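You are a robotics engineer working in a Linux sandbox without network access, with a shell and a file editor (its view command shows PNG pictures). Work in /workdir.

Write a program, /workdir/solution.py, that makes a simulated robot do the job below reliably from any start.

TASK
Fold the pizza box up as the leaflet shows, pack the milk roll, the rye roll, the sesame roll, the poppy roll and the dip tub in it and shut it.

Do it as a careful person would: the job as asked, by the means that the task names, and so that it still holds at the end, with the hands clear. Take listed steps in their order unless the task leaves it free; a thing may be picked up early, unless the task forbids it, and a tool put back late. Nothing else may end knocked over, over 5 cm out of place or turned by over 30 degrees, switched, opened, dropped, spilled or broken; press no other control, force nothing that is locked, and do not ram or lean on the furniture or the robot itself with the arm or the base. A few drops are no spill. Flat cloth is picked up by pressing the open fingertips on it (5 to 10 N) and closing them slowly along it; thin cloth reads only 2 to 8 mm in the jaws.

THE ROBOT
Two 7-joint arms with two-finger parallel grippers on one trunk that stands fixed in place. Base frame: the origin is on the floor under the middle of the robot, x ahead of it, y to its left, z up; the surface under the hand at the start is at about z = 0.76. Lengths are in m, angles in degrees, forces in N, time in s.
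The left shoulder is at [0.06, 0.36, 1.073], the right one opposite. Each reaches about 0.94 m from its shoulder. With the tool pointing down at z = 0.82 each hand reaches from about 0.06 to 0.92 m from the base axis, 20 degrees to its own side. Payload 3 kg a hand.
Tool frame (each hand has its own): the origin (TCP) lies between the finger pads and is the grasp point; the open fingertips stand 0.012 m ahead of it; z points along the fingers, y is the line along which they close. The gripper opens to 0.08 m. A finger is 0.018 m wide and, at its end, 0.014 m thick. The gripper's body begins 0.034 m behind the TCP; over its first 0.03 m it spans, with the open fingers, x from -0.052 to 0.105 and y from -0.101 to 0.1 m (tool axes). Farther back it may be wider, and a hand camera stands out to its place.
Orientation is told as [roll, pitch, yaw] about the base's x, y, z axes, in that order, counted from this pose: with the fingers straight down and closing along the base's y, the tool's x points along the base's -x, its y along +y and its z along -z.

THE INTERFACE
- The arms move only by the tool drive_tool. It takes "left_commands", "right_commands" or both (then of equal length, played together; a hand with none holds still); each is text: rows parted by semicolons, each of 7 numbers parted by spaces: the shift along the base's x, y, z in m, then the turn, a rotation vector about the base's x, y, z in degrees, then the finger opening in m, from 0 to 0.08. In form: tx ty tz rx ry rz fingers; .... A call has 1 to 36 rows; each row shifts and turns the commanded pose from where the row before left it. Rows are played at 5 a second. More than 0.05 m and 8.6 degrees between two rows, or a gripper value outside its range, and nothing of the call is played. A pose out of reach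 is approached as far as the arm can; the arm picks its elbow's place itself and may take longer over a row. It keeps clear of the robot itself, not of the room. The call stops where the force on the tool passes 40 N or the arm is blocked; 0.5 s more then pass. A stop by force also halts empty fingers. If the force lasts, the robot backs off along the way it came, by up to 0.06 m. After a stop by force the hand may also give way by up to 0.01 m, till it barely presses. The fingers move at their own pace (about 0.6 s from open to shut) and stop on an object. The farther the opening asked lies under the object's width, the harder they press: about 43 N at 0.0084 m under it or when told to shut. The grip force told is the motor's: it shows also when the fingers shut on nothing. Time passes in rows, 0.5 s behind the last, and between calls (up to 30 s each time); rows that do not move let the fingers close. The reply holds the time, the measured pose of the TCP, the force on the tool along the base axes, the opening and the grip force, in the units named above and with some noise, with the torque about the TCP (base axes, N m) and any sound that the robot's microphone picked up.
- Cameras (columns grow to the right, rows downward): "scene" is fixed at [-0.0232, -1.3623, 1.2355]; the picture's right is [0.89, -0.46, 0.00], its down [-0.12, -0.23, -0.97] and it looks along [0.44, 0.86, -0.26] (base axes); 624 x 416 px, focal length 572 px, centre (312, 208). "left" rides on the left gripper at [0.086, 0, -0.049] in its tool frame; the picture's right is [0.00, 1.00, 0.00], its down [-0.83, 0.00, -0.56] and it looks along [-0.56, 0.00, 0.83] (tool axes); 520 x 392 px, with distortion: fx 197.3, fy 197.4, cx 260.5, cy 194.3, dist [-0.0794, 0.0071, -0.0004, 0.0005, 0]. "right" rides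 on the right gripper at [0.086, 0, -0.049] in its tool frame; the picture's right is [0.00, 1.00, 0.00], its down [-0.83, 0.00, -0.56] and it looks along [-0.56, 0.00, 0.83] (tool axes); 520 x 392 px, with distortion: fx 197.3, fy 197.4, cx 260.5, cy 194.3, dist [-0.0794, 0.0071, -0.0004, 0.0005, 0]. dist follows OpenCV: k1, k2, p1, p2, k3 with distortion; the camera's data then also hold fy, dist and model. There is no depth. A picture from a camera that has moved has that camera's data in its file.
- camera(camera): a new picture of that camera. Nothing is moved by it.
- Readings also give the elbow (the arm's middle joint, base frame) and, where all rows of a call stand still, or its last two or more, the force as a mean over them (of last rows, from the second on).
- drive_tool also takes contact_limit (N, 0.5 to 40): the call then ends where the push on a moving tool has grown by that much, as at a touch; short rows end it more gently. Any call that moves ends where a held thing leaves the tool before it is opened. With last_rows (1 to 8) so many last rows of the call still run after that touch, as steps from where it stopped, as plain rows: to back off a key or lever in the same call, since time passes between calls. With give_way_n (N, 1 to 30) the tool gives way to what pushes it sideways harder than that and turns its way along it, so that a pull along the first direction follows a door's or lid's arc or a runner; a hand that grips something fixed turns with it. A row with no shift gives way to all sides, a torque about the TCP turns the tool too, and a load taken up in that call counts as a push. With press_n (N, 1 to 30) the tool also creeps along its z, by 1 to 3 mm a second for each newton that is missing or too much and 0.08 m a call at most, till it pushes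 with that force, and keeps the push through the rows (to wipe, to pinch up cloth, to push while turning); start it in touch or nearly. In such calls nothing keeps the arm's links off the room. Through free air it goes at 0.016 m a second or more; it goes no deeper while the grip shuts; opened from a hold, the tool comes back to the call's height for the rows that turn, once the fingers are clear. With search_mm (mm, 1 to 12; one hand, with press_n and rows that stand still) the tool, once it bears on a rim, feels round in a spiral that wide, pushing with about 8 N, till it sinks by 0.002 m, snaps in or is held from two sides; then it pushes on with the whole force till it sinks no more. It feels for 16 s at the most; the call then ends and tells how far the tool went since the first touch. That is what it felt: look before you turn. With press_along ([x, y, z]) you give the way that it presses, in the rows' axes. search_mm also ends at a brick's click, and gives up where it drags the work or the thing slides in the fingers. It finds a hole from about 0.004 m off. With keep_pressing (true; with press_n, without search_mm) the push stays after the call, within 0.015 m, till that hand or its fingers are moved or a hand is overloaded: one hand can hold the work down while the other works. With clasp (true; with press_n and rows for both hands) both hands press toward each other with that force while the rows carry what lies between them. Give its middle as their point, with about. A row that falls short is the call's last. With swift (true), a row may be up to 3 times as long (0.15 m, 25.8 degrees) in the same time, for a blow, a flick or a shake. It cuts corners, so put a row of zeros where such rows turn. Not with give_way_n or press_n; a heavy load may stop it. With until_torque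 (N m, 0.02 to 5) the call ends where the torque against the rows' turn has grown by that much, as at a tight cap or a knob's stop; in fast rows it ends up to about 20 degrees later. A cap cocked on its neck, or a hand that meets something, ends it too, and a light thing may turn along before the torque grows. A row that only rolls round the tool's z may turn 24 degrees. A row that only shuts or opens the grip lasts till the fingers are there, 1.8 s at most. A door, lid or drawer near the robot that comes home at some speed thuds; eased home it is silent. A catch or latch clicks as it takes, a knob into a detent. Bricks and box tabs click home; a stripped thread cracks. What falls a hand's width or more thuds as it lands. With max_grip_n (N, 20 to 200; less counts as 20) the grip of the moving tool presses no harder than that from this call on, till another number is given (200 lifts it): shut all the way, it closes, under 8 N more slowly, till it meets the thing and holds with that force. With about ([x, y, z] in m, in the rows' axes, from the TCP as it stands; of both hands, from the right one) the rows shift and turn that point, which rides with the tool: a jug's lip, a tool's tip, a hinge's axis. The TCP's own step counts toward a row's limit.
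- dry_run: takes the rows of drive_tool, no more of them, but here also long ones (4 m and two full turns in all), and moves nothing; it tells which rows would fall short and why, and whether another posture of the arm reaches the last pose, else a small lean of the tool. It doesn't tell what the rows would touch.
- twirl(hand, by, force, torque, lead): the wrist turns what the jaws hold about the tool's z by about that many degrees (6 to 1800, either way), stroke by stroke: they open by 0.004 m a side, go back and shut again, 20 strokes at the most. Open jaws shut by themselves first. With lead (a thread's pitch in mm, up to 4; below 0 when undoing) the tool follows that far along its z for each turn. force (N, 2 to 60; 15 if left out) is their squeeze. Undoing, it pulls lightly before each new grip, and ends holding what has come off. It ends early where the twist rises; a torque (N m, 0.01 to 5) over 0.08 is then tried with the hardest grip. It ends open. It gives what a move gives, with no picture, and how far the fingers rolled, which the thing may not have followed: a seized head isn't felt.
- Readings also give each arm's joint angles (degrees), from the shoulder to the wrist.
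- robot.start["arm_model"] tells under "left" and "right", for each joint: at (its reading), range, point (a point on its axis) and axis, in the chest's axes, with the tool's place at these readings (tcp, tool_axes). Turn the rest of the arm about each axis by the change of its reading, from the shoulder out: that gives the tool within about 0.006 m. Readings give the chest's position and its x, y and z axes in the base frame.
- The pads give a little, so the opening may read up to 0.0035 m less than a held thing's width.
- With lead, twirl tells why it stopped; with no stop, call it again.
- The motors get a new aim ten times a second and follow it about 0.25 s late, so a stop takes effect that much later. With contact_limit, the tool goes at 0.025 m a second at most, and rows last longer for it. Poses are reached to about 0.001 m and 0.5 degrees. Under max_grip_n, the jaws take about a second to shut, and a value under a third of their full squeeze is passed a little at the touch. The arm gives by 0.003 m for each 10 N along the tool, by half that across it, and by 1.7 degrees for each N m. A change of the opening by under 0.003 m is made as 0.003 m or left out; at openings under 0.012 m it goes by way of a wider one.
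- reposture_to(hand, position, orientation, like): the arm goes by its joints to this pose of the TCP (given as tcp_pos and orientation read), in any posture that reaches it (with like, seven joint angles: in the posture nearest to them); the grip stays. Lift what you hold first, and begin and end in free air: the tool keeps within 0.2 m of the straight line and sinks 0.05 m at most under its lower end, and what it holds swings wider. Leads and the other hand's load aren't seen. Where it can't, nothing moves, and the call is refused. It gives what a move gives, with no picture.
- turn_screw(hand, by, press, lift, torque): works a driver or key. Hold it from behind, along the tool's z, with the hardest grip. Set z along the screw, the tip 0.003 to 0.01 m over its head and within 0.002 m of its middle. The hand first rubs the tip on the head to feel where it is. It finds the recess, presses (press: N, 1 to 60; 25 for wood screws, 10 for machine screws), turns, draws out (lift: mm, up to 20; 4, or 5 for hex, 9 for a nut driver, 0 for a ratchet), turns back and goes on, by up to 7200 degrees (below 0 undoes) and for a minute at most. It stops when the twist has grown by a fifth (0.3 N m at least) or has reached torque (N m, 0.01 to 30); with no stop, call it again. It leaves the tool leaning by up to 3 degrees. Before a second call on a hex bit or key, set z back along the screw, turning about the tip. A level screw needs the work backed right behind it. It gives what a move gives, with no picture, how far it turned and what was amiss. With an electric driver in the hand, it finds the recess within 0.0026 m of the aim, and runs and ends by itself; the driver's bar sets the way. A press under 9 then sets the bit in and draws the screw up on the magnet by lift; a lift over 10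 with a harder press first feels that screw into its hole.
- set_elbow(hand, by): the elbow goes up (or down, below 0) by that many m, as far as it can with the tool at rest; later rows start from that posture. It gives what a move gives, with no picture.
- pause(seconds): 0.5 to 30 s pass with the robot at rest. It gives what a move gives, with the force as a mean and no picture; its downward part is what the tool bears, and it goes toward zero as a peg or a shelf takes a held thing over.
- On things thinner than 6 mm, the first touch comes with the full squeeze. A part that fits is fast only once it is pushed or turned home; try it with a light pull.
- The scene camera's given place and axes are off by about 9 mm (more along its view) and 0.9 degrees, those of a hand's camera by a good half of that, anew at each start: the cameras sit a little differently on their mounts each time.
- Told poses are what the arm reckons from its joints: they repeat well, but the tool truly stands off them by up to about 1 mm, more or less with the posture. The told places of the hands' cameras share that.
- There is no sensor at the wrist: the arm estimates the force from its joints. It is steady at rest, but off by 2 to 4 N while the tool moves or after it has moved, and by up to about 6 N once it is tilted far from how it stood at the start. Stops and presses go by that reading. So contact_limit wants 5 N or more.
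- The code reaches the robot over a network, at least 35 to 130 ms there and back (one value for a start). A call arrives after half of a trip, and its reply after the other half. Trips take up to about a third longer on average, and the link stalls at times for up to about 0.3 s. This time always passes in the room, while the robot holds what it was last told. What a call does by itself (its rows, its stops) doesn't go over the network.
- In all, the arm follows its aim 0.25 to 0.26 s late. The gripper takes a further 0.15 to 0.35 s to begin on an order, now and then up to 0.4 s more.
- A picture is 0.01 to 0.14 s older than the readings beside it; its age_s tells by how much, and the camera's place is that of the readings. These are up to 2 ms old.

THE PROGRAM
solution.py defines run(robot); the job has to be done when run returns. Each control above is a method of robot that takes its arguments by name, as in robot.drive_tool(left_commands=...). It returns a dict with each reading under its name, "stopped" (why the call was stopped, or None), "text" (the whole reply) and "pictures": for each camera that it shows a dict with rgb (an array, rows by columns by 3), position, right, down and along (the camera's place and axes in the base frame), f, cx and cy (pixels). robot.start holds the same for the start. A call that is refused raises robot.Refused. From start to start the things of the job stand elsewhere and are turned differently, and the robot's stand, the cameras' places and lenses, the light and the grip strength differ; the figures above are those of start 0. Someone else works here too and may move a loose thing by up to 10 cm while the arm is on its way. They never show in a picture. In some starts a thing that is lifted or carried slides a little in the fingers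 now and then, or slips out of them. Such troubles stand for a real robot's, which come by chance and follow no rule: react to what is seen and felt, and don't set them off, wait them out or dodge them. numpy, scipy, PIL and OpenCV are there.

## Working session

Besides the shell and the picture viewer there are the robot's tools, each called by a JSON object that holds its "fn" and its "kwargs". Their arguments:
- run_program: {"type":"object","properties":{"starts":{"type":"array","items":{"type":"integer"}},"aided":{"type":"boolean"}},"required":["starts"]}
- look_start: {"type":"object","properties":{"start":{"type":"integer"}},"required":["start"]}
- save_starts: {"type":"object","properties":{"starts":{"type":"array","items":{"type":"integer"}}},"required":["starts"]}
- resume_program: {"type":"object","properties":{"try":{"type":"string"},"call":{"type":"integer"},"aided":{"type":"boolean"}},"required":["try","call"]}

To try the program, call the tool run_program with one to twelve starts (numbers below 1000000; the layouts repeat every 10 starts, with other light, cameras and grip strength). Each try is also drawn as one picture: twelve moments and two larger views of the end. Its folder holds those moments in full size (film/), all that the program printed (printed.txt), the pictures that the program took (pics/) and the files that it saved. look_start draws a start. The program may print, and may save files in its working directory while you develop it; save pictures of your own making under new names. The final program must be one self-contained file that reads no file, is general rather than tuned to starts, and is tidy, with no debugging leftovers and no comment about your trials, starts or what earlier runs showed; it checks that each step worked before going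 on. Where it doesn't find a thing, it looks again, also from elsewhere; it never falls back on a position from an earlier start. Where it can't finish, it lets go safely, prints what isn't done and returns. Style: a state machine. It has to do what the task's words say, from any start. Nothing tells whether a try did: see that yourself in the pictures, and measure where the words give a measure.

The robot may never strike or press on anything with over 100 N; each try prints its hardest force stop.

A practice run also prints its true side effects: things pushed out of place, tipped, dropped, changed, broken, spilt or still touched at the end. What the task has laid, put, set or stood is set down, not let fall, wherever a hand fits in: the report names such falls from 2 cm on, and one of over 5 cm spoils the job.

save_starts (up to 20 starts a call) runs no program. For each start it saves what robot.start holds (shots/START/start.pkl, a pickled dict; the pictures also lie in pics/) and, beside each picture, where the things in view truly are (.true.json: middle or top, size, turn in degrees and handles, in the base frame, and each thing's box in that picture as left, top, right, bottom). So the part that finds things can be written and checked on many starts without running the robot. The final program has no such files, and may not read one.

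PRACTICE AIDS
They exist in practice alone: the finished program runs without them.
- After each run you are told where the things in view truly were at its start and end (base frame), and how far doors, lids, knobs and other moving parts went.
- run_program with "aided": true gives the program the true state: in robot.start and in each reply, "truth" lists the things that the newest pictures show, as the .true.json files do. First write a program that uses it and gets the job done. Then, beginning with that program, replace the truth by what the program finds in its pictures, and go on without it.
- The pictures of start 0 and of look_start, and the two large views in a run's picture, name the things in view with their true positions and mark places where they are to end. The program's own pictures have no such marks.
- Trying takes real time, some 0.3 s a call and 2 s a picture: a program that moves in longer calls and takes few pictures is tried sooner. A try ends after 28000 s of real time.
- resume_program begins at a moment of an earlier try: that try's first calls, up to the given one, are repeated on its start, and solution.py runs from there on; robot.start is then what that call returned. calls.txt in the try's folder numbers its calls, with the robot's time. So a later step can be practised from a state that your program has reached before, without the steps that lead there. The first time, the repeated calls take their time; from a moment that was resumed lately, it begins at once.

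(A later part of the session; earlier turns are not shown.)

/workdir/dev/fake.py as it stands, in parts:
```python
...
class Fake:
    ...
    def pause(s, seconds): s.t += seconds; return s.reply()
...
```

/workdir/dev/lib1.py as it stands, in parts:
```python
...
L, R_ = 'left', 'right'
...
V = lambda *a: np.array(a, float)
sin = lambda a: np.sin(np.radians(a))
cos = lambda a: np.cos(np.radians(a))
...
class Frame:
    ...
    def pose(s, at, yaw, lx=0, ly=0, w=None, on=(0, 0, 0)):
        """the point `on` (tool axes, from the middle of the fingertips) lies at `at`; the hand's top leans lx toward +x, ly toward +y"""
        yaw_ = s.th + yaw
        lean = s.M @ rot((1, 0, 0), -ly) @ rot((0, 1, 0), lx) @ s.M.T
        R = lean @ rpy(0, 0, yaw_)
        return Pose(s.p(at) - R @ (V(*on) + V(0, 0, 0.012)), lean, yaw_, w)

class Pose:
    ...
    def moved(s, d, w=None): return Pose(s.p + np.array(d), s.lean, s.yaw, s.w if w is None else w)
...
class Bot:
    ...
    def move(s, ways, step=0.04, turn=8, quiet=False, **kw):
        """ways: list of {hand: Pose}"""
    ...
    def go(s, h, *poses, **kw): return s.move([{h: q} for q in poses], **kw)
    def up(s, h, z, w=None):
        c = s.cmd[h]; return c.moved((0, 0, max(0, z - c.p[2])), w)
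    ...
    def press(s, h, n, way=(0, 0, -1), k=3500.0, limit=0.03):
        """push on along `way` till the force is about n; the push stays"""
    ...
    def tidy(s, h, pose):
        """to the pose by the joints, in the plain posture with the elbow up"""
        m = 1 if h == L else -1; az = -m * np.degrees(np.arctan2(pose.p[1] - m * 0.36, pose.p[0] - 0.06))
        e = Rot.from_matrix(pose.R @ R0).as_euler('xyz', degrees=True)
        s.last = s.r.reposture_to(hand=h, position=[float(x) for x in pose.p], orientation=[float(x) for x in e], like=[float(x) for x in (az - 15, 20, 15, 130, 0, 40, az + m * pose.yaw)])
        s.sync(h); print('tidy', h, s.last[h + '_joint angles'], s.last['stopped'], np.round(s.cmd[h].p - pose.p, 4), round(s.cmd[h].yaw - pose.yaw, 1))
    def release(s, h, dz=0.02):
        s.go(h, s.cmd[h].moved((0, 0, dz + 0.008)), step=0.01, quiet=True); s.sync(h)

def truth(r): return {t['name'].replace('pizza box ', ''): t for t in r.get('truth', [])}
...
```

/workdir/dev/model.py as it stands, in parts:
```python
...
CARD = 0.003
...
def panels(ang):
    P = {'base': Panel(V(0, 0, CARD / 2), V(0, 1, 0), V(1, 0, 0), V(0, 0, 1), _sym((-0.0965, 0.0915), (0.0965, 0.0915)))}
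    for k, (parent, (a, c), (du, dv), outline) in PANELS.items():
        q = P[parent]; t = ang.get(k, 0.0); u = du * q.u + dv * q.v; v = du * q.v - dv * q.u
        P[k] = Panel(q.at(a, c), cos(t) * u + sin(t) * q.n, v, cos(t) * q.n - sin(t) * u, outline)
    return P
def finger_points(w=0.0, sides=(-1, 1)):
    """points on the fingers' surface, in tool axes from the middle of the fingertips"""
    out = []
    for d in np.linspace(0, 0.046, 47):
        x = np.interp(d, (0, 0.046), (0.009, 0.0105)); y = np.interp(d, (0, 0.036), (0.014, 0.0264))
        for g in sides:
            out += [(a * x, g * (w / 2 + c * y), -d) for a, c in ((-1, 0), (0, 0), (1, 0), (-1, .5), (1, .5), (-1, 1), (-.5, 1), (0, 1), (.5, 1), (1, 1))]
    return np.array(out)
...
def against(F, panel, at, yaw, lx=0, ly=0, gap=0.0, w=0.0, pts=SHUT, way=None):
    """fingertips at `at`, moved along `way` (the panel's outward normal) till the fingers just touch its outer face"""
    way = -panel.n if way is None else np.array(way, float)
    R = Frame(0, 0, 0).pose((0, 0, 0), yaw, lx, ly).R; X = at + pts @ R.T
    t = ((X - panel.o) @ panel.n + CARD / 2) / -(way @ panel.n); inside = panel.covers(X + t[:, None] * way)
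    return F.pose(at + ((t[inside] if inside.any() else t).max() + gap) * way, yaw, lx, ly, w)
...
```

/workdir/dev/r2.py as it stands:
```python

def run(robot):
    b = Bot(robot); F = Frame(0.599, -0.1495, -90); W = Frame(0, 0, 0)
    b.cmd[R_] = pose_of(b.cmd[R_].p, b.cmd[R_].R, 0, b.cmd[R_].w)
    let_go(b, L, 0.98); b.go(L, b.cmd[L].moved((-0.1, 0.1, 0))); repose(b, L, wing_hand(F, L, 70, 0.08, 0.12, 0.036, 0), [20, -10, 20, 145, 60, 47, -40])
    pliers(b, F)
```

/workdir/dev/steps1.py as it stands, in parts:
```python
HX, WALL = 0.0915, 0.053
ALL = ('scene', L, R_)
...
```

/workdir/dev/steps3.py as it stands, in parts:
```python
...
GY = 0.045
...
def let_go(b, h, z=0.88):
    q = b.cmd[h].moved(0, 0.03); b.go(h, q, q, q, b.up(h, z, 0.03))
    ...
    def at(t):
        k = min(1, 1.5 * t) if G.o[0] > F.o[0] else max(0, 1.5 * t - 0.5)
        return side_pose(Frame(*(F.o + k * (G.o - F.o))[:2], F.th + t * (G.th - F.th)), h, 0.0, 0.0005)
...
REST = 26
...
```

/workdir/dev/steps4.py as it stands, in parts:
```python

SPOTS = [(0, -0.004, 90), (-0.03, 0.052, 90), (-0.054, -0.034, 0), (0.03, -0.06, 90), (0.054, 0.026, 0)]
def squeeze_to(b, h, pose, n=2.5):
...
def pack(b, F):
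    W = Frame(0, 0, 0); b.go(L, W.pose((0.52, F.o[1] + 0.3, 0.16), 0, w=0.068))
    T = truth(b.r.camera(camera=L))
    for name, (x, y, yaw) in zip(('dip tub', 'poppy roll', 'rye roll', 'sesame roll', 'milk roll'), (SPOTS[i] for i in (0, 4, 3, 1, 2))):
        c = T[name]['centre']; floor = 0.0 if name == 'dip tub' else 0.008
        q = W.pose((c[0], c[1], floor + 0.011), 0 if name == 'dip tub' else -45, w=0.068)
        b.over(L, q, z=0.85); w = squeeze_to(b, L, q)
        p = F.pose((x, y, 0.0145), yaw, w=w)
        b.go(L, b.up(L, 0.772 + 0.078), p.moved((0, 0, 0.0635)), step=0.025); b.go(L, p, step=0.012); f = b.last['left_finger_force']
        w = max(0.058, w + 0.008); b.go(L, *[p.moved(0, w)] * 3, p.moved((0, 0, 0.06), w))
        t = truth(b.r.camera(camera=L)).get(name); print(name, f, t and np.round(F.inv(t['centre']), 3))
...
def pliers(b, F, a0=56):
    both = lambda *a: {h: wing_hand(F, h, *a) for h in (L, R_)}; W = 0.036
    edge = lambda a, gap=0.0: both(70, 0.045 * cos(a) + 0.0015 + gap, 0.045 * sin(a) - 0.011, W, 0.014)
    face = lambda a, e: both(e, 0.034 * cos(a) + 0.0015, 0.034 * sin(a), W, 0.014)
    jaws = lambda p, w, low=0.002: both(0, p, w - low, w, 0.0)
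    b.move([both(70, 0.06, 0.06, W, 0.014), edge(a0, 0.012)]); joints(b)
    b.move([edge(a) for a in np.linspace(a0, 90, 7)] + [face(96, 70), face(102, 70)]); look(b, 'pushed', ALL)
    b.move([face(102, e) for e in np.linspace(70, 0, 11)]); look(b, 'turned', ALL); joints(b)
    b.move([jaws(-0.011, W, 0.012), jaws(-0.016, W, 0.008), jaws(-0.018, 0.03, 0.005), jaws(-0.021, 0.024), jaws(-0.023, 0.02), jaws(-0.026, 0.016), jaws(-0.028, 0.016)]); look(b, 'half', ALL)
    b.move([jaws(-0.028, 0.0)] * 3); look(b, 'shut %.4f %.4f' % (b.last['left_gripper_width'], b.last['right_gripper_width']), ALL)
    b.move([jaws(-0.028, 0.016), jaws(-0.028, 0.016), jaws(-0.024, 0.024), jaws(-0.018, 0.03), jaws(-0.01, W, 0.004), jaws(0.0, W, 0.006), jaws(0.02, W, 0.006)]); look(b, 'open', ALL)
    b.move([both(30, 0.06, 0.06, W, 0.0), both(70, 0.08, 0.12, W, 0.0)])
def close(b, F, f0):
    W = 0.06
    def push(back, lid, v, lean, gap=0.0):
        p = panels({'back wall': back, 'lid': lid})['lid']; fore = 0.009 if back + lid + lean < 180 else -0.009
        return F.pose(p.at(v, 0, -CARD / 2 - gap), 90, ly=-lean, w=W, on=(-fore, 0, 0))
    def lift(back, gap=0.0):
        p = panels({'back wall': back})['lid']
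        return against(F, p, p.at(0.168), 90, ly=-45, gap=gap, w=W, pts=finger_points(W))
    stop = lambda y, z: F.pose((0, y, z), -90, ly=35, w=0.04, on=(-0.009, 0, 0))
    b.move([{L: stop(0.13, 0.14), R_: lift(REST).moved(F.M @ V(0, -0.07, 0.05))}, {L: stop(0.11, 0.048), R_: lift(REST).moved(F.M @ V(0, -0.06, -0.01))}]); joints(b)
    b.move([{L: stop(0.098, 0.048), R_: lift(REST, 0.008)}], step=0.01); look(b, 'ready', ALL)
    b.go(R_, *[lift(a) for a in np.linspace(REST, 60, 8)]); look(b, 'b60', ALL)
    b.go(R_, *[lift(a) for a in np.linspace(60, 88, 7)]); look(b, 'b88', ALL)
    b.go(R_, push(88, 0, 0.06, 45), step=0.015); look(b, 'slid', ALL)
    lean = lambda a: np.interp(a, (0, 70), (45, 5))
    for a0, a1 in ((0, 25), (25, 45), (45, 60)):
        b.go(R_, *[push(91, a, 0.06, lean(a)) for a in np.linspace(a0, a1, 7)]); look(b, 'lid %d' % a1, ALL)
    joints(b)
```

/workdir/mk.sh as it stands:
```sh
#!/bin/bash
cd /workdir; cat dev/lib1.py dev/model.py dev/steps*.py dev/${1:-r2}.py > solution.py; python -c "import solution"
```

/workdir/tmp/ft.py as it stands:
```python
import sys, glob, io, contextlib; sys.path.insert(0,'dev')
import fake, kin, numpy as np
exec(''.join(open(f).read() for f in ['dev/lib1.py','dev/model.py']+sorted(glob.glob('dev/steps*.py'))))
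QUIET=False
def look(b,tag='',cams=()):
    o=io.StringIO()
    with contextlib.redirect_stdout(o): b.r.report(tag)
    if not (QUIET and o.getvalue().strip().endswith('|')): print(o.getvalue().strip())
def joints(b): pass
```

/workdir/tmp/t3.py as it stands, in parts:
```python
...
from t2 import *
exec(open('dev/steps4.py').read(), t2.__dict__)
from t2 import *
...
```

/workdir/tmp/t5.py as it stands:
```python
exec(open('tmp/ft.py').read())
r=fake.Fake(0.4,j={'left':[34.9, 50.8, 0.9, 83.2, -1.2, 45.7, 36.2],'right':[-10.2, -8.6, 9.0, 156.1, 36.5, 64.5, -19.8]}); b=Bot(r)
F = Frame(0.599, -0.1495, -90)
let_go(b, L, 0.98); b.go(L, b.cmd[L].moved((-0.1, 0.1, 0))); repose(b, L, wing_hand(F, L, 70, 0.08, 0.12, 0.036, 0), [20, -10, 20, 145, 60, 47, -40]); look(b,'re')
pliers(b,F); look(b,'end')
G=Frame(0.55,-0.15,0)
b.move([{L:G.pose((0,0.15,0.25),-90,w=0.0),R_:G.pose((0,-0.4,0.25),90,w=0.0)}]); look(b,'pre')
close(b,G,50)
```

```bash
cd /workdir
python - <<'E'
s=open('dev/steps4.py').read()
s=s.replace('''    joints(b)
''' if False else '''look(b, 'lid %d' % a1, ALL)
    joints(b)
''','''look(b, 'lid %d' % a1, ALL)
    flap_at = lambda a, f, gap=0.0: stop(*panels({'back wall': 90, 'lid': a, 'lid flap': f})['lid flap'].at(0.034, 0, -CARD / 2 - gap)[1:])
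    b.move([{L: stop(0.14, 0.07)}, {L: stop(0.15, 0.13), R_: push(91, 65, 0.06, lean(65))}, {L: flap_at(65, f0, 0.015)}]); look(b, 'lid 65', ALL)
    b.go(L, *[flap_at(65, f) for f in np.linspace(f0, 108, 10)]); look(b, 'flap in', ALL)
    b.move([{L: flap_at(a, 108), R_: push(91, a, 0.06, lean(a))} for a in np.linspace(65, 72, 4)] + [{L: stop(y, 0.075), R_: push(91, a, 0.06, lean(a))} for y, a in np.linspace((0.0795, 72), (0.0835, 79), 5)]); look(b, 'lid 79', ALL)
    b.go(L, stop(0.1, 0.08), stop(0.15, 0.14)); look(b, 'left away', ALL)
    b.go(R_, *[push(91, a, 0.06, lean(a)) for a in np.linspace(79, 90, 5)]); look(b, 'lid 90', ALL)
    b.press(R_, 15); look(b, 'pressed', ALL)
    b.release(R_, 0.04); look(b, 'released', ALL); b.r.pause(seconds=10); look(b, 'later', ALL)
''')
s=s.replace('''    W = Frame(0, 0, 0); b.go(L, W.pose((0.52, F.o[1] + 0.3, 0.16), 0, w=0.068))
    T = truth(b.r.camera(camera=L))
''','''    W = Frame(0, 0, 0)
''').replace('''        c = T[name]['centre']''','''        b.go(L, W.pose((0.56, F.o[1] + 0.3, 0.16), -45, w=0.068)); T = truth(b.r.camera(camera=L))
        c = T[name]['centre']''').replace("p = F.pose((x, y, 0.0145), yaw, w=w)","p = F.pose((x, y, 0.0145), yaw - 90, w=w)")
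s=s.replace('SPOTS = [(0, -0.004, 90), (-0.03, 0.052, 90), (-0.054, -0.034, 0), (0.03, -0.06, 90), (0.054, 0.026, 0)]','SPOTS = [(0, -0.004, 0), (-0.03, 0.052, 0), (-0.054, -0.034, 90), (0.03, -0.06, 0), (0.054, 0.026, 90)]')
open('dev/steps4.py','w').write(s)
open('dev/r2.py','w').write('''
def run(robot):
    b = Bot(robot); F = Frame(0.598, -0.148, -90); W = Frame(0, 0, 0); G = Frame(0.55, -0.1, 0)
    b.move([{L: b.up(L, 1.05).moved((0.05, 0.08, 0)), R_: b.up(R_, 1.05).moved((0.05, -0.15, 0))}])
    b.tidy(R_, W.pose((0.5, -0.55, 0.28), 90, w=0.06))
    q = lambda F, w, dz=0.0: F.pose((-HX, GY, 0.022 + dz), -90, w=w)
    b.tidy(L, q(F, 0.03, 0.15)); b.go(L, q(F, 0.03, 0.15), q(F, 0.03), *[q(F, 0)] * 3)
    b.go(L, *[q(Frame(*(F.o + t * (G.o - F.o))[:2], F.th + t * (G.th - F.th)), 0.0, 0.0005) for t in np.linspace(0, 1, 25)]); let_go(b, L, 0.88); look(b, 'turned', ALL)
    pack(b, G); G = look(b, 'packed', ALL)
    b.go(L, b.up(L, 0.9)); close(b, G, 50)
''')
E
./mk.sh; tail -4 runs/043_start7/calls.txt
```

```text
270 381.3 s camera
271 381.4 s camera
272 381.5 s camera
273 384.8 s drive_tool
```

{"fn": "resume_program", "kwargs": {"try": "043_start7", "call": 273, "aided": true}}

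```text
start 7: the program crashed; ended at 537 s after 124 calls; force stops 0; side effects: roll box lid is still touched; picture: runs/044_start7/film.png
truly, at the start (base frame, m): pizza box middle [0.586, -0.151, 0.761], turned -171.0 degrees; milk roll middle [0.487, 0.222, 0.782], turned -90.0 degrees; pizza box inside top [0.586, -0.153, 0.763], turned -171.0 degrees; rye roll middle [0.487, 0.138, 0.781], turned -65.0 degrees; sesame roll middle [0.573, 0.222, 0.781], turned -40.0 degrees; poppy roll middle [0.573, 0.138, 0.781], turned -15.0 degrees; dip tub middle [0.667, 0.129, 0.773], turned -85.0 degrees; pizza box right side middle [0.47, -0.171, 0.761], turned to 0.0 degrees (shut 90.0, open 0.0); pizza box right back ear middle [0.49, -0.291, 0.761], turned to 0.0 degrees (shut 90.0, open 0.0); pizza box back wall middle [0.606, -0.273, 0.761], turned to -0.0 degrees (shut 90.0, open 0.0); bread board middle [0.53, 0.18, 0.764], turned -90.0 degrees; pizza box right front ear middle [0.45, -0.05, 0.761], turned to -0.0 degrees (shut 90.0, open 0.0); pizza box front wall middle [0.566, -0.03, 0.761], turned to -0.0 degrees (shut 90.0, open 0.0); pizza box left side middle [0.703, -0.132, 0.761], turned to 0.0 degrees (shut 90.0, open 0.0); pizza box wall top middle [0.561, 0.0, 0.761], turned to -0.0 degrees (shut 90.0, open 0.0); pizza box left back ear middle [0.723, -0.253, 0.761], turned to 0.0 degrees (shut 90.0, open 0.0)
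truly, at the end (base frame, m): milk roll middle [0.548, 0.206, 0.782], turned -90.0 degrees; poppy roll middle [0.568, 0.143, 0.781], turned -36.0 degrees; pizza box lid middle [0.551, -0.104, 0.819], turned to 86.8 degrees (shut 90.0, open 0.0); pizza box back wall middle [0.553, -0.196, 0.788], turned to 90.5 degrees (shut 90.0, open 0.0); pizza box right lid wing middle [0.465, -0.102, 0.798], turned to 93.0 degrees (shut 90.0, open 0.0); pizza box left lid wing middle [0.636, -0.098, 0.798], turned to 93.6 degrees (shut 90.0, open 0.0); pizza box right side middle [0.459, -0.102, 0.788], turned to 90.1 degrees (shut 90.0, open 0.0); pizza box left side middle [0.642, -0.098, 0.788], turned to 90.3 degrees (shut 90.0, open 0.0); pizza box lid flap middle [0.548, 0.006, 0.812], turned to 33.5 degrees (shut 90.0, open 0.0); pizza box wall top middle [0.549, -0.006, 0.815], turned to 87.4 degrees (shut 90.0, open 0.0); pizza box front wall middle [0.549, -0.003, 0.788], turned to 89.5 degrees (shut 90.0, open 0.0); bread board middle [0.53, 0.18, 0.764], turned -90.0 degrees; pizza box leaflet middle [0.819, 0.257, 0.893], turned -80.0 degrees
truly, parts that move: pizza box right side turns from 90 (shut) to 0 (open) degrees: 0 at the start, 0 to 90.1 on the way, 90.1 at the end; pizza box right back ear turns from 90 (shut) to 0 (open) degrees: 0 at the start, 0 to 89.9 on the way, 89.5 at the end; pizza box back wall turns from 90 (shut) to 0 (open) degrees: -0 at the start, -0 to 90.5 on the way, 90.5 at the end; pizza box right front ear turns from 90 (shut) to 0 (open) degrees: -0 at the start, -0 to 89.6 on the way, 89.6 at the end; pizza box front wall turns from 90 (shut) to 0 (open) degrees: -0 at the start, -0 to 90.2 on the way, 89.5 at the end; pizza box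 left side turns from 90 (shut) to 0 (open) degrees: 0 at the start, 0 to 90.3 on the way, 90.3 at the end; pizza box wall top turns from 90 (shut) to 0 (open) degrees: -0 at the start, -0 to 87.4 on the way, 87.4 at the end; pizza box left back ear turns from 90 (shut) to 0 (open) degrees: 0 at the start, 0 to 89.9 on the way, 89.5 at the end
roll 4.2 [-0.028  0.052  0.016]
  grip ask 0.0368 is 0.0366 f 0.0
milk roll 0.1 [-0.002  0.306  0.022]
packed t504 (0.5504, -0.0994, 0.2) tilt 0 rs=90 rbe=88 bw=26 wt=87 lbe=86 iw=92 fw=90 ls=90 rlw=93 FL [-1 -2  0] FR [-1  0 -2]
  J [27.9, 30.2, 4.0, 120.5, 72.1, 28.7, -123.5] [-23.9, 26.2, -0.8, 121.4, 45.8, 64.2, -147.2]
ready t512 (0.5503, -0.0996, 0.2) tilt 0 wt=87 fw=90 iw=92 lf=58 rlw=93 llw=94 ls=90 rs=90 FL [0 3 0] FR [-1  2 -2]
b60 t514 (0.5504, -0.1002, 0.2) tilt 0 wt=87 fw=90 iw=92 lf=50 lid=3 rlw=93 llw=94 rs=90 bw=58 rbe=88 FL [0 2 0] FR [-1  2 -4]
b88 t516 (0.5504, -0.1002, 0.2) tilt 0 wt=87 fw=90 iw=92 lf=50 lid=7 rlw=93 llw=94 rs=90 bw=83 FL [-1  2  0] FR [-2  3 -2]
slid t519 (0.5504, -0.0997, 0.2) tilt 0 wt=87 fw=90 iw=92 lid=6 bw=85 rlw=93 llw=94 lf=50 rs=90 FL [-1  2  0] FR [-2  3  0]
lid 25 t521 (0.5504, -0.0987, 0.2) tilt 0 wt=87 fw=90 iw=92 lid=25 bw=90 llw=94 rlw=93 lf=50 rs=90 FL [0 2 0] FR [-1 -1 -1]
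lid 45 t523 (0.5504, -0.0987, 0.2) tilt 0 wt=87 fw=90 iw=92 lid=45 bw=90 llw=94 rlw=93 rs=90 lf=50 FL [0 2 0] FR [ 0 -1  2]
lid 60 t526 (0.5504, -0.0994, 0.2) tilt 0 wt=87 fw=90 iw=92 lid=59 bw=90 llw=94 rlw=93 rs=90 ls=90 FL [-1  3  0] FR [ 0 -2  3]
lid 65 t528 (0.5504, -0.0982, 0.2) tilt 0 lid=65 bw=90 wt=87 llw=94 rlw=93 fw=90 iw=92 ls=90 rs=90 lf=48 lbe=90 rbe=90 FL [0 3 1] FR [-1  0  2]
flap in t531 (0.5504, -0.1046, 0.2) tilt 0 lf=87 lid=73 wt=87 iw=92 fw=90 bw=86 llw=94 rlw=93 lbe=89 rbe=89 ls=90 rs=90 FL [1 4 2] FR [-1 -2  1]
lid 79 t533 (0.5514, -0.1154, 0.2) tilt 0 lf=51 lid=85 wt=87 fw=90 bw=88 rlw=93 llw=94 rbe=90 lbe=90 rs=90 ls=90 FL [1 0 1] FR [-1  2  2]
left away t535 (0.5514, -0.1154, 0.2) tilt 0 lid=85 bw=88 rlw=93 llw=94 rs=90 ls=90 lf=51 fw=90 wt=87 FL [0 0 1] FR [-2  0  1]
Traceback (most recent call last):
  File "solution.py", line 422, in run
    b.go(L, b.up(L, 0.9)); close(b, G, 50)
                           ~~~~~^^^^^^^^^^
  File "solution.py", line 410, in close
    b.go(R_, *[push(91, a, 0.06, lean(a)) for a in np.linspace(79, 90, 5)]); look(b, 'lid 90', ALL)
                                                                             ~~~~^^^^^^^^^^^^^^^^^^
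  File "solution.py", line 108, in look
    t = T['pizza box']; th = (t['yaw'] % 360) - 180
        ~^^^^^^^^^^^^^
KeyError: 'pizza box'
```

```bash
cd /workdir; head -20 runs/044_start7/printed.txt; ls runs/044_start7/pics | grep png | tr '\n' ' '; grep -n . runs/044_start7/calls.txt | sed -n '274,400p' | awk '{print $1,$2,$4}' | tr '\n' ';'
```

```text
tidy right [-21.9, -10.3, -1.5, 133.2, -0.2, 57.2, -113.3] None [ 0.0005 -0.0007  0.0002] 0.1
tidy left [32.2, 37.1, 4.2, 83.5, -2.8, 59.6, -143.1] None [0.0002 0.0001 0.0009] -0.1
turned t405 (0.5496, -0.0994, 0.2) tilt 0 rs=90 rfe=90 wt=87 iw=92 fw=90 rbe=88 ls=90 bw=26 lf=50 lbe=86 FL [-1 -1  0] FR [-2  0 -1]
  grip ask 0.0492 is 0.0514 f 19.6
dip tub 19.3 [-0.001 -0.004  0.016]
STOPPED stopped in row 2 (left hand): the held thing left the tool; the commanded pose is now the measured one
STOPPED stopped in row 2 (left hand): the held thing left the tool; the commanded pose is now the measured one
  grip ask 0.0492 is 0.0411 f 6.1
poppy roll 0.0 [0.018 0.243 0.021]
  grip ask 0.0492 is 0.0503 f 7.3
rye roll 7.0 [ 0.03  -0.06   0.016]
STOPPED stopped in row 2 (left hand): the held thing left the tool; the commanded pose is now the measured one
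  grip ask 0.0399 is 0.0407 f 5.7
sesame roll 4.2 [-0.028  0.052  0.016]
  grip ask 0.0368 is 0.0366 f 0.0
milk roll 0.1 [-0.002  0.306  0.022]
packed t504 (0.5504, -0.0994, 0.2) tilt 0 rs=90 rbe=88 bw=26 wt=87 lbe=86 iw=92 fw=90 ls=90 rlw=93 FL [-1 -2  0] FR [-1  0 -2]
  J [27.9, 30.2, 4.0, 120.5, 72.1, 28.7, -123.5] [-23.9, 26.2, -0.8, 121.4, 45.8, 64.2, -147.2]
ready t512 (0.5503, -0.0996, 0.2) tilt 0 wt=87 fw=90 iw=92 lf=58 rlw=93 llw=94 ls=90 rs=90 FL [0 3 0] FR [-1  2 -2]
b60 t514 (0.5504, -0.1002, 0.2) tilt 0 wt=87 fw=90 iw=92 lf=50 lid=3 rlw=93 llw=94 rs=90 bw=58 rbe=88 FL [0 2 0] FR [-1  2 -4]
331_scene.png 332_left.png 333_right.png 335_left.png 344_left.png 347_left.png 356_left.png 358_left.png 368_left.png 370_left.png 383_left.png 385_left.png 399_left.png 400_scene.png 401_left.png 402_right.png 406_scene.png 407_left.png 408_right.png 410_scene.png 411_left.png 412_right.png 414_scene.png 415_left.png 416_right.png 418_scene.png 419_left.png 420_right.png 422_scene.png 423_left.png 424_right.png 426_scene.png 427_left.png 428_right.png 430_scene.png 431_left.png 432_right.png 434_scene.png 435_left.png 436_right.png 438_scene.png 439_left.png 440_right.png 442_scene.png 443_left.png 444_right.png 446_scene.png 447_left.png 448_right.png 450_scene.png 451_left.png 452_right.png 274:274 386.5 drive_tool;275:275 389.5 reposture_to;276:276 393.9 reposture_to;277:277 397.1 drive_tool;278:278 402.7 drive_tool;279:279 405.1 drive_tool;280:280 405.2 camera;281:281 405.3 camera;282:282 405.4 camera;283:283 408.1 drive_tool;284:284 408.2 camera;285:285 411.4 drive_tool;286:286 412.8 drive_tool;287:287 414.2 drive_tool;288:288 415.2 drive_tool;289:289 417.1 drive_tool;290:290 420.7 drive_tool;291:291 422.5 drive_tool;292:292 424.4 drive_tool;293:293 424.5 camera;294:294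 426.7 drive_tool;295:295 426.8 camera;296:296 428.6 drive_tool;297:297 430.0 drive_tool;298:298 431.5 drive_tool;299:299 432.8 drive_tool;300:300 434.5 drive_tool;301:301 437.5 drive_tool;302:302 439.3 drive_tool;303:303 441.4 drive_tool;304:304 441.5 camera;305:305 443.7 drive_tool;306:306 443.8 camera;307:307 445.8 drive_tool;308:308 447.0 drive_tool;309:309 448.4 drive_tool;310:310 449.4 drive_tool;311:311 450.8 drive_tool;312:312 454.6 drive_tool;313:313 456.4 drive_tool;314:314 458.5 drive_tool;315:315 458.6 camera;316:316 461.2 drive_tool;317:317 461.3 camera;318:318 463.1 drive_tool;319:319 464.3 drive_tool;320:320 465.8 drive_tool;321:321 466.8 drive_tool;322:322 468.3 drive_tool;323:323 469.5 drive_tool;324:324 471.0 drive_tool;325:325 472.2 drive_tool;326:326 476.5 drive_tool;327:327 478.3 drive_tool;328:328 481.5 drive_tool;329:329 481.6 camera;330:330 483.6 drive_tool;331:331 483.7 camera;332:332 485.5 drive_tool;333:333 486.6 drive_tool;334:334 488.1 drive_tool;335:335 489.6 drive_tool;336:336 491.1 drive_tool;337:337 492.1 drive_tool;338:338 493.6 drive_tool;339:339 495.1 drive_tool;340:340 496.1 drive_tool;341:341 500.3 drive_tool;342:342 502.1 drive_tool;343:343 504.0 drive_tool;344:344 504.1 camera;345:345 504.2 camera;346:346 504.3 camera;347:347 504.4 camera;348:348 505.4 drive_tool;349:349 509.8 drive_tool;350:350 511.6 drive_tool;351:351 511.7 camera;352:352 511.8 camera;353:353 511.9 camera;354:354 514.1 drive_tool;355:355 514.2 camera;356:356 514.3 camera;357:357 514.4 camera;358:358 516.4 drive_tool;359:359 516.5 camera;360:360 516.6 camera;361:361 516.7 camera;362:362 518.9 drive_tool;363:363 519.0 camera;364:364 519.0 camera;365:365 519.1 camera;366:366 521.1 drive_tool;367:367 521.2 camera;368:368 521.3 camera;369:369 521.4 camera;370:370 523.4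 drive_tool;371:371 523.5 camera;372:372 523.6 camera;373:373 523.7 camera;374:374 525.7 drive_tool;375:375 525.8 camera;376:376 525.9 camera;377:377 526.0 camera;378:378 527.8 drive_tool;379:379 527.9 camera;380:380 528.0 camera;381:381 528.0 camera;382:382 530.6 drive_tool;383:383 530.7 camera;384:384 530.8 camera;385:385 530.9 camera;386:386 533.3 drive_tool;387:387 533.4 camera;388:388 533.5 camera;389:389 533.6 camera;390:390 534.8 drive_tool;391:391 534.9 camera;392:392 535.0 camera;393:393 535.1 camera;394:394 536.7 drive_tool;395:395 536.8 camera;396:396 536.9 camera;397:397 537.0 camera;
```

View /workdir/runs/044_start7/film.png

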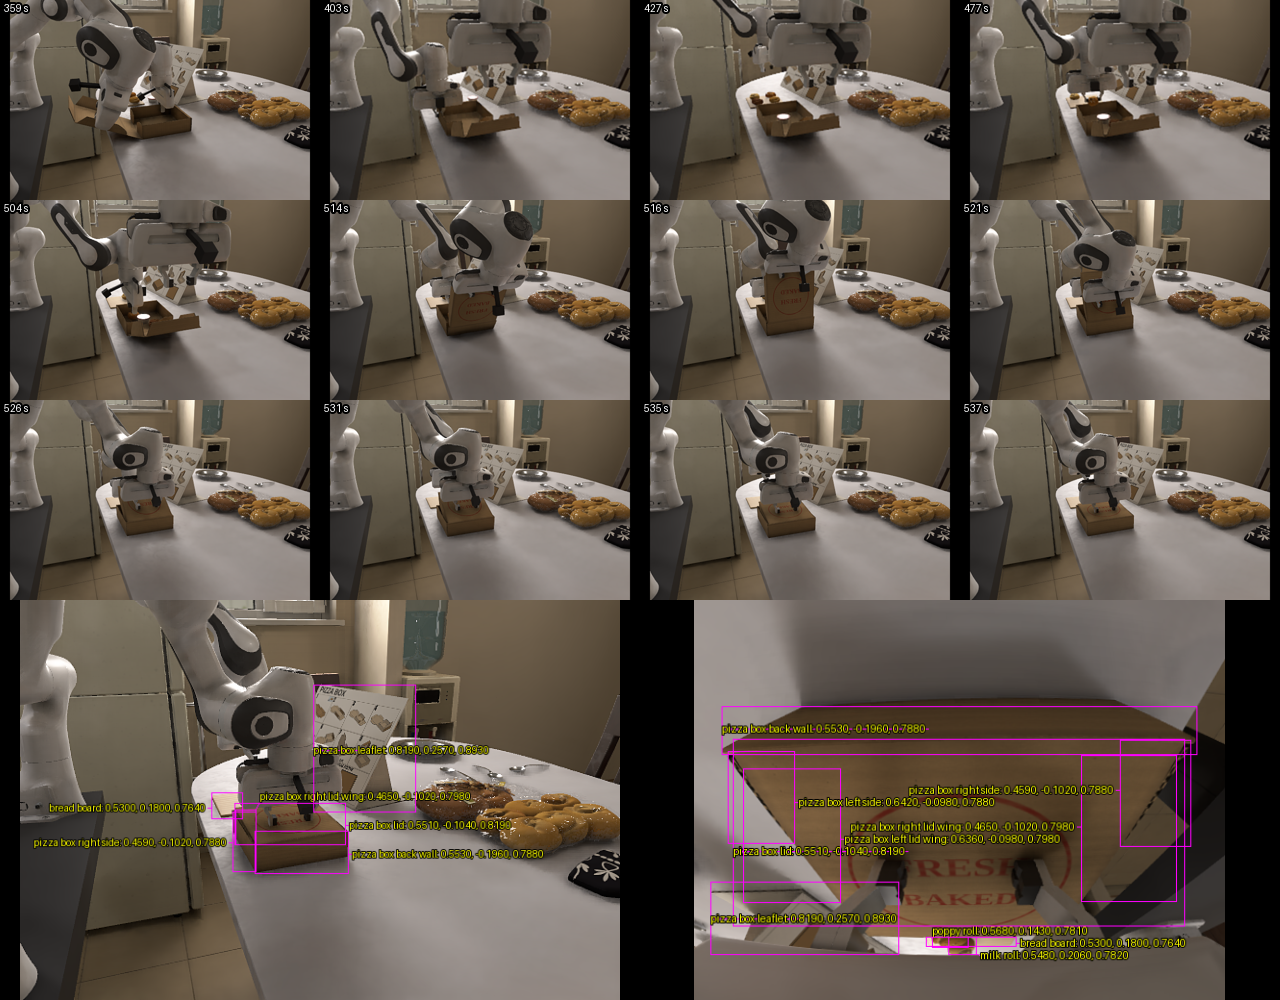

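```bash
cd /workdir
python - <<'E'
s=open('dev/steps4.py').read()
s=s[:s.index('def close(')]
s+='''def close(b, F, f0):
    W = 0.05; PTS = finger_points(W)
    def push(back, lid, v, lean, yaw=90, gap=0.0):
        p = panels({'back wall': back, 'lid': lid})['lid']; R = Frame(0, 0, 0).pose((0, 0, 0), yaw, ly=-lean).R
        return against(F, p, p.at(v) - R @ V(0, W / 2 + 0.007, 0), yaw, ly=-lean, gap=gap, w=W, pts=PTS)
    lift = lambda back, gap=0.0: push(back, 0, 0.172, 45, gap=gap)
    def straddle(a):
        y = -0.0985 + W * cos(40)
        return F.pose((0, y, 0.0545 + (0.0015 + (y + 0.0965) * cos(a)) / sin(a)), 0, ly=-40, w=W, on=(0, W / 2, 0))
    stop = lambda y, z, w=0.07: F.pose((0, y, z), -90, ly=35, w=w, on=(-0.009, 0, 0))
    b.move([{L: stop(0.13, 0.14), R_: lift(REST).moved(F.M @ V(0, -0.07, 0.05))}, {L: stop(0.11, 0.048), R_: lift(REST).moved(F.M @ V(0, -0.06, -0.01))}]); joints(b)
    b.move([{L: stop(0.098, 0.048), R_: lift(REST, 0.008)}], step=0.01); look(b, 'ready', ALL)
    b.go(R_, *[lift(a) for a in np.linspace(REST, 88, 14)])
    b.go(R_, push(88, 0, 0.06, 45), step=0.015); look(b, 'slid', ALL)
    b.go(R_, *[push(90.5, a, 0.058, np.interp(a, (0, 46), (45, 40))) for a in np.linspace(0, 46, 12)]); look(b, 'lid 46', ALL)
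    b.go(R_, *[push(90.5, 46, 0.058, 40, yaw) for yaw in np.linspace(90, 0, 13)]); look(b, 'spun', ALL); joints(b)
    b.go(R_, *[straddle(a) for a in np.linspace(50, 65, 6)]); look(b, 'straddled', ALL); joints(b)
    flap_at = lambda a, f, gap=0.0: stop(*panels({'back wall': 90, 'lid': a, 'lid flap': f})['lid flap'].at(0.034, 0, -CARD / 2 - gap)[1:], w=0.0)
    b.go(L, stop(0.14, 0.07), stop(0.15, 0.13, 0.0), flap_at(65, f0, 0.015)); look(b, 'lid 65', ALL)
    b.go(L, *[flap_at(65, f) for f in np.linspace(f0, 80, 6)]); look(b, 'flap 80', ALL)
    b.go(L, *[flap_at(65, f) for f in np.linspace(80, 108, 6)]); look(b, 'flap in', ALL)
    b.move([{L: flap_at(a, 108), R_: straddle(a)} for a in np.linspace(65, 72, 4)]); look(b, 'lid 72', ALL)
    b.move([{L: stop(y, 0.075, 0.0), R_: straddle(a)} for y, a in np.linspace((0.0795, 72), (0.0835, 80), 5)]); look(b, 'lid 80', ALL)
    top = lambda z: F.pose((0, 0.06, z), -90, ly=10, w=0.0)
    b.go(L, stop(0.1, 0.08, 0.0), stop(0.11, 0.12, 0.0), top(0.115)); look(b, 'left away', ALL)
    b.go(L, top(0.058), step=0.005); b.press(L, 12); look(b, 'pressed', ALL)
    b.release(L, 0.06); look(b, 'released', ALL); b.go(R_, b.cmd[R_].moved(F.M @ V(0, -0.03, 0.04)), b.up(R_, 0.95)); b.r.pause(seconds=10); look(b, 'later', ALL)
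'''
open('dev/steps4.py','w').write(s)
s=open('dev/lib1.py').read()
s=s.replace("    t = T['pizza box']; th","    t = T.get('pizza box') or getattr(b, 'box', None) or {'yaw': 180, 'centre': [0.55, -0.1], 'tilt': -1}; b.box = t; th")
open('dev/lib1.py','w').write(s)
open('dev/r2.py','w').write('''
def run(robot):
    b = Bot(robot); G = Frame(0.5504, -0.0994, 0.2)
    b.go(L, b.up(L, 0.9)); close(b, G, 50)
''')
E
./mk.sh; python tmp/t5.py | tail -16
```

```text
end          L [3, -1, 31, 138, 38, 59, 15] R [-14, -13, 8, 149, 20, 72, -13] |
pre          L [6, 15, 32, 109, -9, 59, -47] R [-18, -1, -3, 127, 0, 54, -111] |
ready        L [-4, 44, 42, 120, 24, 9, -88] R [-24, 29, 1, 116, 45, 65, -144] |
slid         L [-4, 44, 42, 120, 24, 9, -88] R [-12, 19, 11, 128, 57, 52, -135] |
lid 46       L [-4, 44, 42, 120, 24, 9, -88] R [-6, 20, 14, 128, 57, 43, -130] |
spun         L [-4, 44, 42, 120, 24, 9, -88] R [-1, 19, 6, 133, 63, 44, -48] |
straddled    L [-4, 44, 42, 120, 24, 9, -88] R [-1, 22, 6, 132, 64, 43, -50] |
lid 65       L [-11, 32, 48, 123, 25, 17, -84] R [-1, 22, 6, 132, 64, 43, -50] |
flap 80      L [-6, 36, 45, 121, 23, 14, -83] R [-1, 22, 6, 132, 64, 43, -50] |
flap in      L [-3, 38, 43, 119, 23, 14, -82] R [-1, 22, 6, 132, 64, 43, -50] |
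lid 72       L [-3, 41, 43, 119, 22, 12, -83] R [-1, 22, 7, 132, 65, 42, -51] |
lid 80       L [-4, 41, 43, 120, 22, 11, -84] R [-1, 23, 7, 132, 65, 42, -51] |
left away    L [26, 31, 17, 107, -2, 37, -49] R [-1, 23, 7, 132, 65, 42, -51] |
pressed      L [27, 41, 15, 105, -3, 29, -49] R [-1, 23, 7, 132, 65, 42, -51] |
released     L [26, 33, 16, 107, -2, 35, -49] R [-1, 23, 7, 132, 65, 42, -51] |
later        L [26, 33, 16, 107, -2, 35, -49] R [-1, 5, 5, 135, 54, 52, -35] |
```

{"fn": "resume_program", "kwargs": {"try": "044_start7", "call": 347, "aided": true}}

```text
start 7: the program ran to its end; ended at 560 s after 66 calls; force stops 0; side effects: none; picture: runs/045_start7/film.png
truly, at the start (base frame, m): pizza box middle [0.586, -0.151, 0.761], turned -171.0 degrees; milk roll middle [0.487, 0.222, 0.782], turned -90.0 degrees; pizza box inside top [0.586, -0.153, 0.763], turned -171.0 degrees; rye roll middle [0.487, 0.138, 0.781], turned -65.0 degrees; sesame roll middle [0.573, 0.222, 0.781], turned -40.0 degrees; poppy roll middle [0.573, 0.138, 0.781], turned -15.0 degrees; dip tub middle [0.667, 0.129, 0.773], turned -85.0 degrees; pizza box right side middle [0.47, -0.171, 0.761], turned to 0.0 degrees (shut 90.0, open 0.0); pizza box right back ear middle [0.49, -0.291, 0.761], turned to 0.0 degrees (shut 90.0, open 0.0); pizza box back wall middle [0.606, -0.273, 0.761], turned to -0.0 degrees (shut 90.0, open 0.0); bread board middle [0.53, 0.18, 0.764], turned -90.0 degrees; pizza box right front ear middle [0.45, -0.05, 0.761], turned to -0.0 degrees (shut 90.0, open 0.0); pizza box front wall middle [0.566, -0.03, 0.761], turned to -0.0 degrees (shut 90.0, open 0.0); pizza box left side middle [0.703, -0.132, 0.761], turned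 to 0.0 degrees (shut 90.0, open 0.0); pizza box wall top middle [0.561, 0.0, 0.761], turned to -0.0 degrees (shut 90.0, open 0.0); pizza box left back ear middle [0.723, -0.253, 0.761], turned to 0.0 degrees (shut 90.0, open 0.0)
truly, at the end (base frame, m): pizza box middle [0.556, -0.099, 0.761], turned -180.0 degrees; milk roll middle [0.533, 0.144, 0.782], turned -85.0 degrees; sesame roll middle [0.548, 0.067, 0.773], turned -66.0 degrees; pizza box wall top middle [0.556, -0.005, 0.815], turned to 88.7 degrees (shut 90.0, open 0.0); pizza box inner wall middle [0.556, -0.009, 0.789], turned to 91.8 degrees (shut 90.0, open 0.0); pizza box lid middle [0.556, -0.106, 0.811], turned to 94.2 degrees (shut 90.0, open 0.0); pizza box lid flap middle [0.556, -0.013, 0.786], turned to 84.2 degrees (shut 90.0, open 0.0); pizza box front wall middle [0.556, -0.002, 0.788], turned to 89.5 degrees (shut 90.0, open 0.0); pizza box right front ear middle [0.494, -0.006, 0.788], turned to 89.6 degrees (shut 90.0, open 0.0); pizza box right lid wing middle [0.47, -0.103, 0.79], turned to 92.5 degrees (shut 90.0, open 0.0); pizza box right side middle [0.465, -0.099, 0.788], turned to 90.0 degrees (shut 90.0, open 0.0); pizza box left side middle [0.647, -0.099, 0.788], turned to 90.3 degrees (shut 90.0, open 0.0); pizza box back wall middle [0.556, -0.197, 0.788], turned to 87.7 degrees (shut 90.0, open 0.0); pizza box right back ear middle [0.494, -0.193, 0.788], turned to 89.5 degrees (shut 90.0, open 0.0); bread board middle [0.53, 0.18, 0.764], turned -90.0 degrees; pizza box leaflet middle [0.819, 0.257, 0.893], turned -80.0 degrees
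truly, parts that move: pizza box right side turns from 90 (shut) to 0 (open) degrees: 0 at the start, 0 to 90.1 on the way, 90 at the end; pizza box right back ear turns from 90 (shut) to 0 (open) degrees: 0 at the start, 0 to 90 on the way, 89.5 at the end; pizza box back wall turns from 90 (shut) to 0 (open) degrees: -0 at the start, -0 to 90.5 on the way, 87.7 at the end; pizza box right front ear turns from 90 (shut) to 0 (open) degrees: -0 at the start, -0 to 89.6 on the way, 89.6 at the end; pizza box front wall turns from 90 (shut) to 0 (open) degrees: -0 at the start, -0 to 89.7 on the way, 89.5 at the end; pizza box left side turns from 90 (shut) to 0 (open) degrees: 0 at the start, 0 to 90.3 on the way, 90.3 at the end; pizza box wall top turns from 90 (shut) to 0 (open) degrees: -0 at the start, -0 to 88.7 on the way, 88.7 at the end; pizza box left back ear turns from 90 (shut) to 0 (open) degrees: 0 at the start, 0 to 90 on the way, 89.4 at the end
  J [30.2, 29.9, 1.5, 120.7, 73.2, 30.1, -124.1] [-24.6, 29.3, 0.7, 115.4, 44.7, 65.4, -144.5]
ready t509 (0.5484, -0.0998, 0.1) tilt 0 wt=87 iw=92 lf=50 lid=-2 llw=94 ls=90 rs=90 rlw=93 bw=26 fw=90 FL [1 2 0] FR [-1  2 -2]
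slid t515 (0.5484, -0.0992, 0.1) tilt 0 wt=87 fw=90 iw=92 lid=6 llw=94 bw=84 rlw=93 lf=50 rs=90 FL [0 1 0] FR [-2  2 -1]
lid 46 t518 (0.5484, -0.0989, 0.1) tilt 0 wt=87 fw=90 iw=92 lid=45 llw=94 bw=90 rlw=93 lf=50 rs=90 FL [-1  2  0] FR [-2  1  1]
spun t522 (0.5556, -0.0992, 0.1) tilt 0 wt=87 fw=90 iw=92 bw=90 lid=45 rlw=93 llw=94 rs=90 lf=50 rbe=90 FL [-1  1  0] FR [0 2 0]
  J [30.9, 30.6, 1.9, 119.6, 72.8, 29.5, -122.8] [1.6, 19.9, 10.2, 132.4, 65.7, 40.1, -45.6]
straddled t524 (0.5559, -0.0995, 0.1) tilt 0 wt=87 fw=90 iw=92 bw=90 rbe=90 lid=60 rlw=93 llw=94 rs=90 FL [-1  1  0] FR [-3  3  8]
  J [30.8, 30.6, 1.9, 119.6, 73.0, 29.6, -123.0] [1.6, 22.3, 10.4, 131.4, 66.5, 39.2, -47.4]
lid 65 t526 (0.5556, -0.0987, 0.2) tilt 0 bw=90 rbe=90 lid=63 wt=87 fw=90 iw=92 rlw=93 llw=94 rs=90 lf=44 lbe=90 FL [-1  2  0] FR [-1  3  1]
flap 80 t528 (0.5554, -0.0994, 0.2) tilt 0 lf=79 bw=90 wt=87 rbe=90 lbe=90 lid=64 fw=90 iw=92 rlw=93 llw=94 rs=90 FL [0 4 3] FR [-2  1  1]
flap in t531 (0.5556, -0.0996, 0.2) tilt 0 lf=99 bw=88 wt=87 rbe=90 iw=92 fw=90 lid=68 lbe=90 rlw=93 llw=94 rs=90 ls=90 FL [0 4 3] FR [-1  0  0]
lid 72 t532 (0.5556, -0.0996, 0.2) tilt 0 lf=101 wt=87 bw=88 iw=92 fw=90 rbe=90 lbe=90 lid=73 rlw=93 llw=94 rs=90 ls=90 FL [0 3 3] FR [0 1 3]
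lid 80 t534 (0.5556, -0.0994, 0.2) tilt 0 lf=91 wt=87 bw=86 fw=90 iw=92 rbe=89 lbe=89 lid=80 rlw=93 llw=94 rs=90 ls=90 FL [2 0 2] FR [-3  2  7]
left away t536 (0.5562, -0.0986, 0.1) tilt 0 bw=86 lf=91 rbe=89 wt=87 lid=80 iw=92 fw=89 rlw=93 rs=90 ls=90 FL [0 1 0] FR [-2  4  6]
pressed t544 (0.5562, -0.0988, 0.0) tilt 0 bw=88 wt=89 lf=84 iw=92 fw=90 rbe=90 lid=94 rlw=92 rs=90 ls=90 FL [-3  2 12] FR [0 3 0]
released t547 (0.5562, -0.0988, 0.0) tilt 0 bw=88 rbe=90 wt=89 lid=94 iw=92 fw=90 rlw=92 rs=90 ls=90 lf=84 FL [-2  0 -1] FR [0 3 0]
later t549 (0.5562, -0.0988, 0.0) tilt 0 wt=89 iw=92 lid=94 lf=84 fw=90 rlw=92 rs=90 ls=90 bw=88 rbe=90 rfe=90 FL [0 0 0] FR [-2  2 -2]
```

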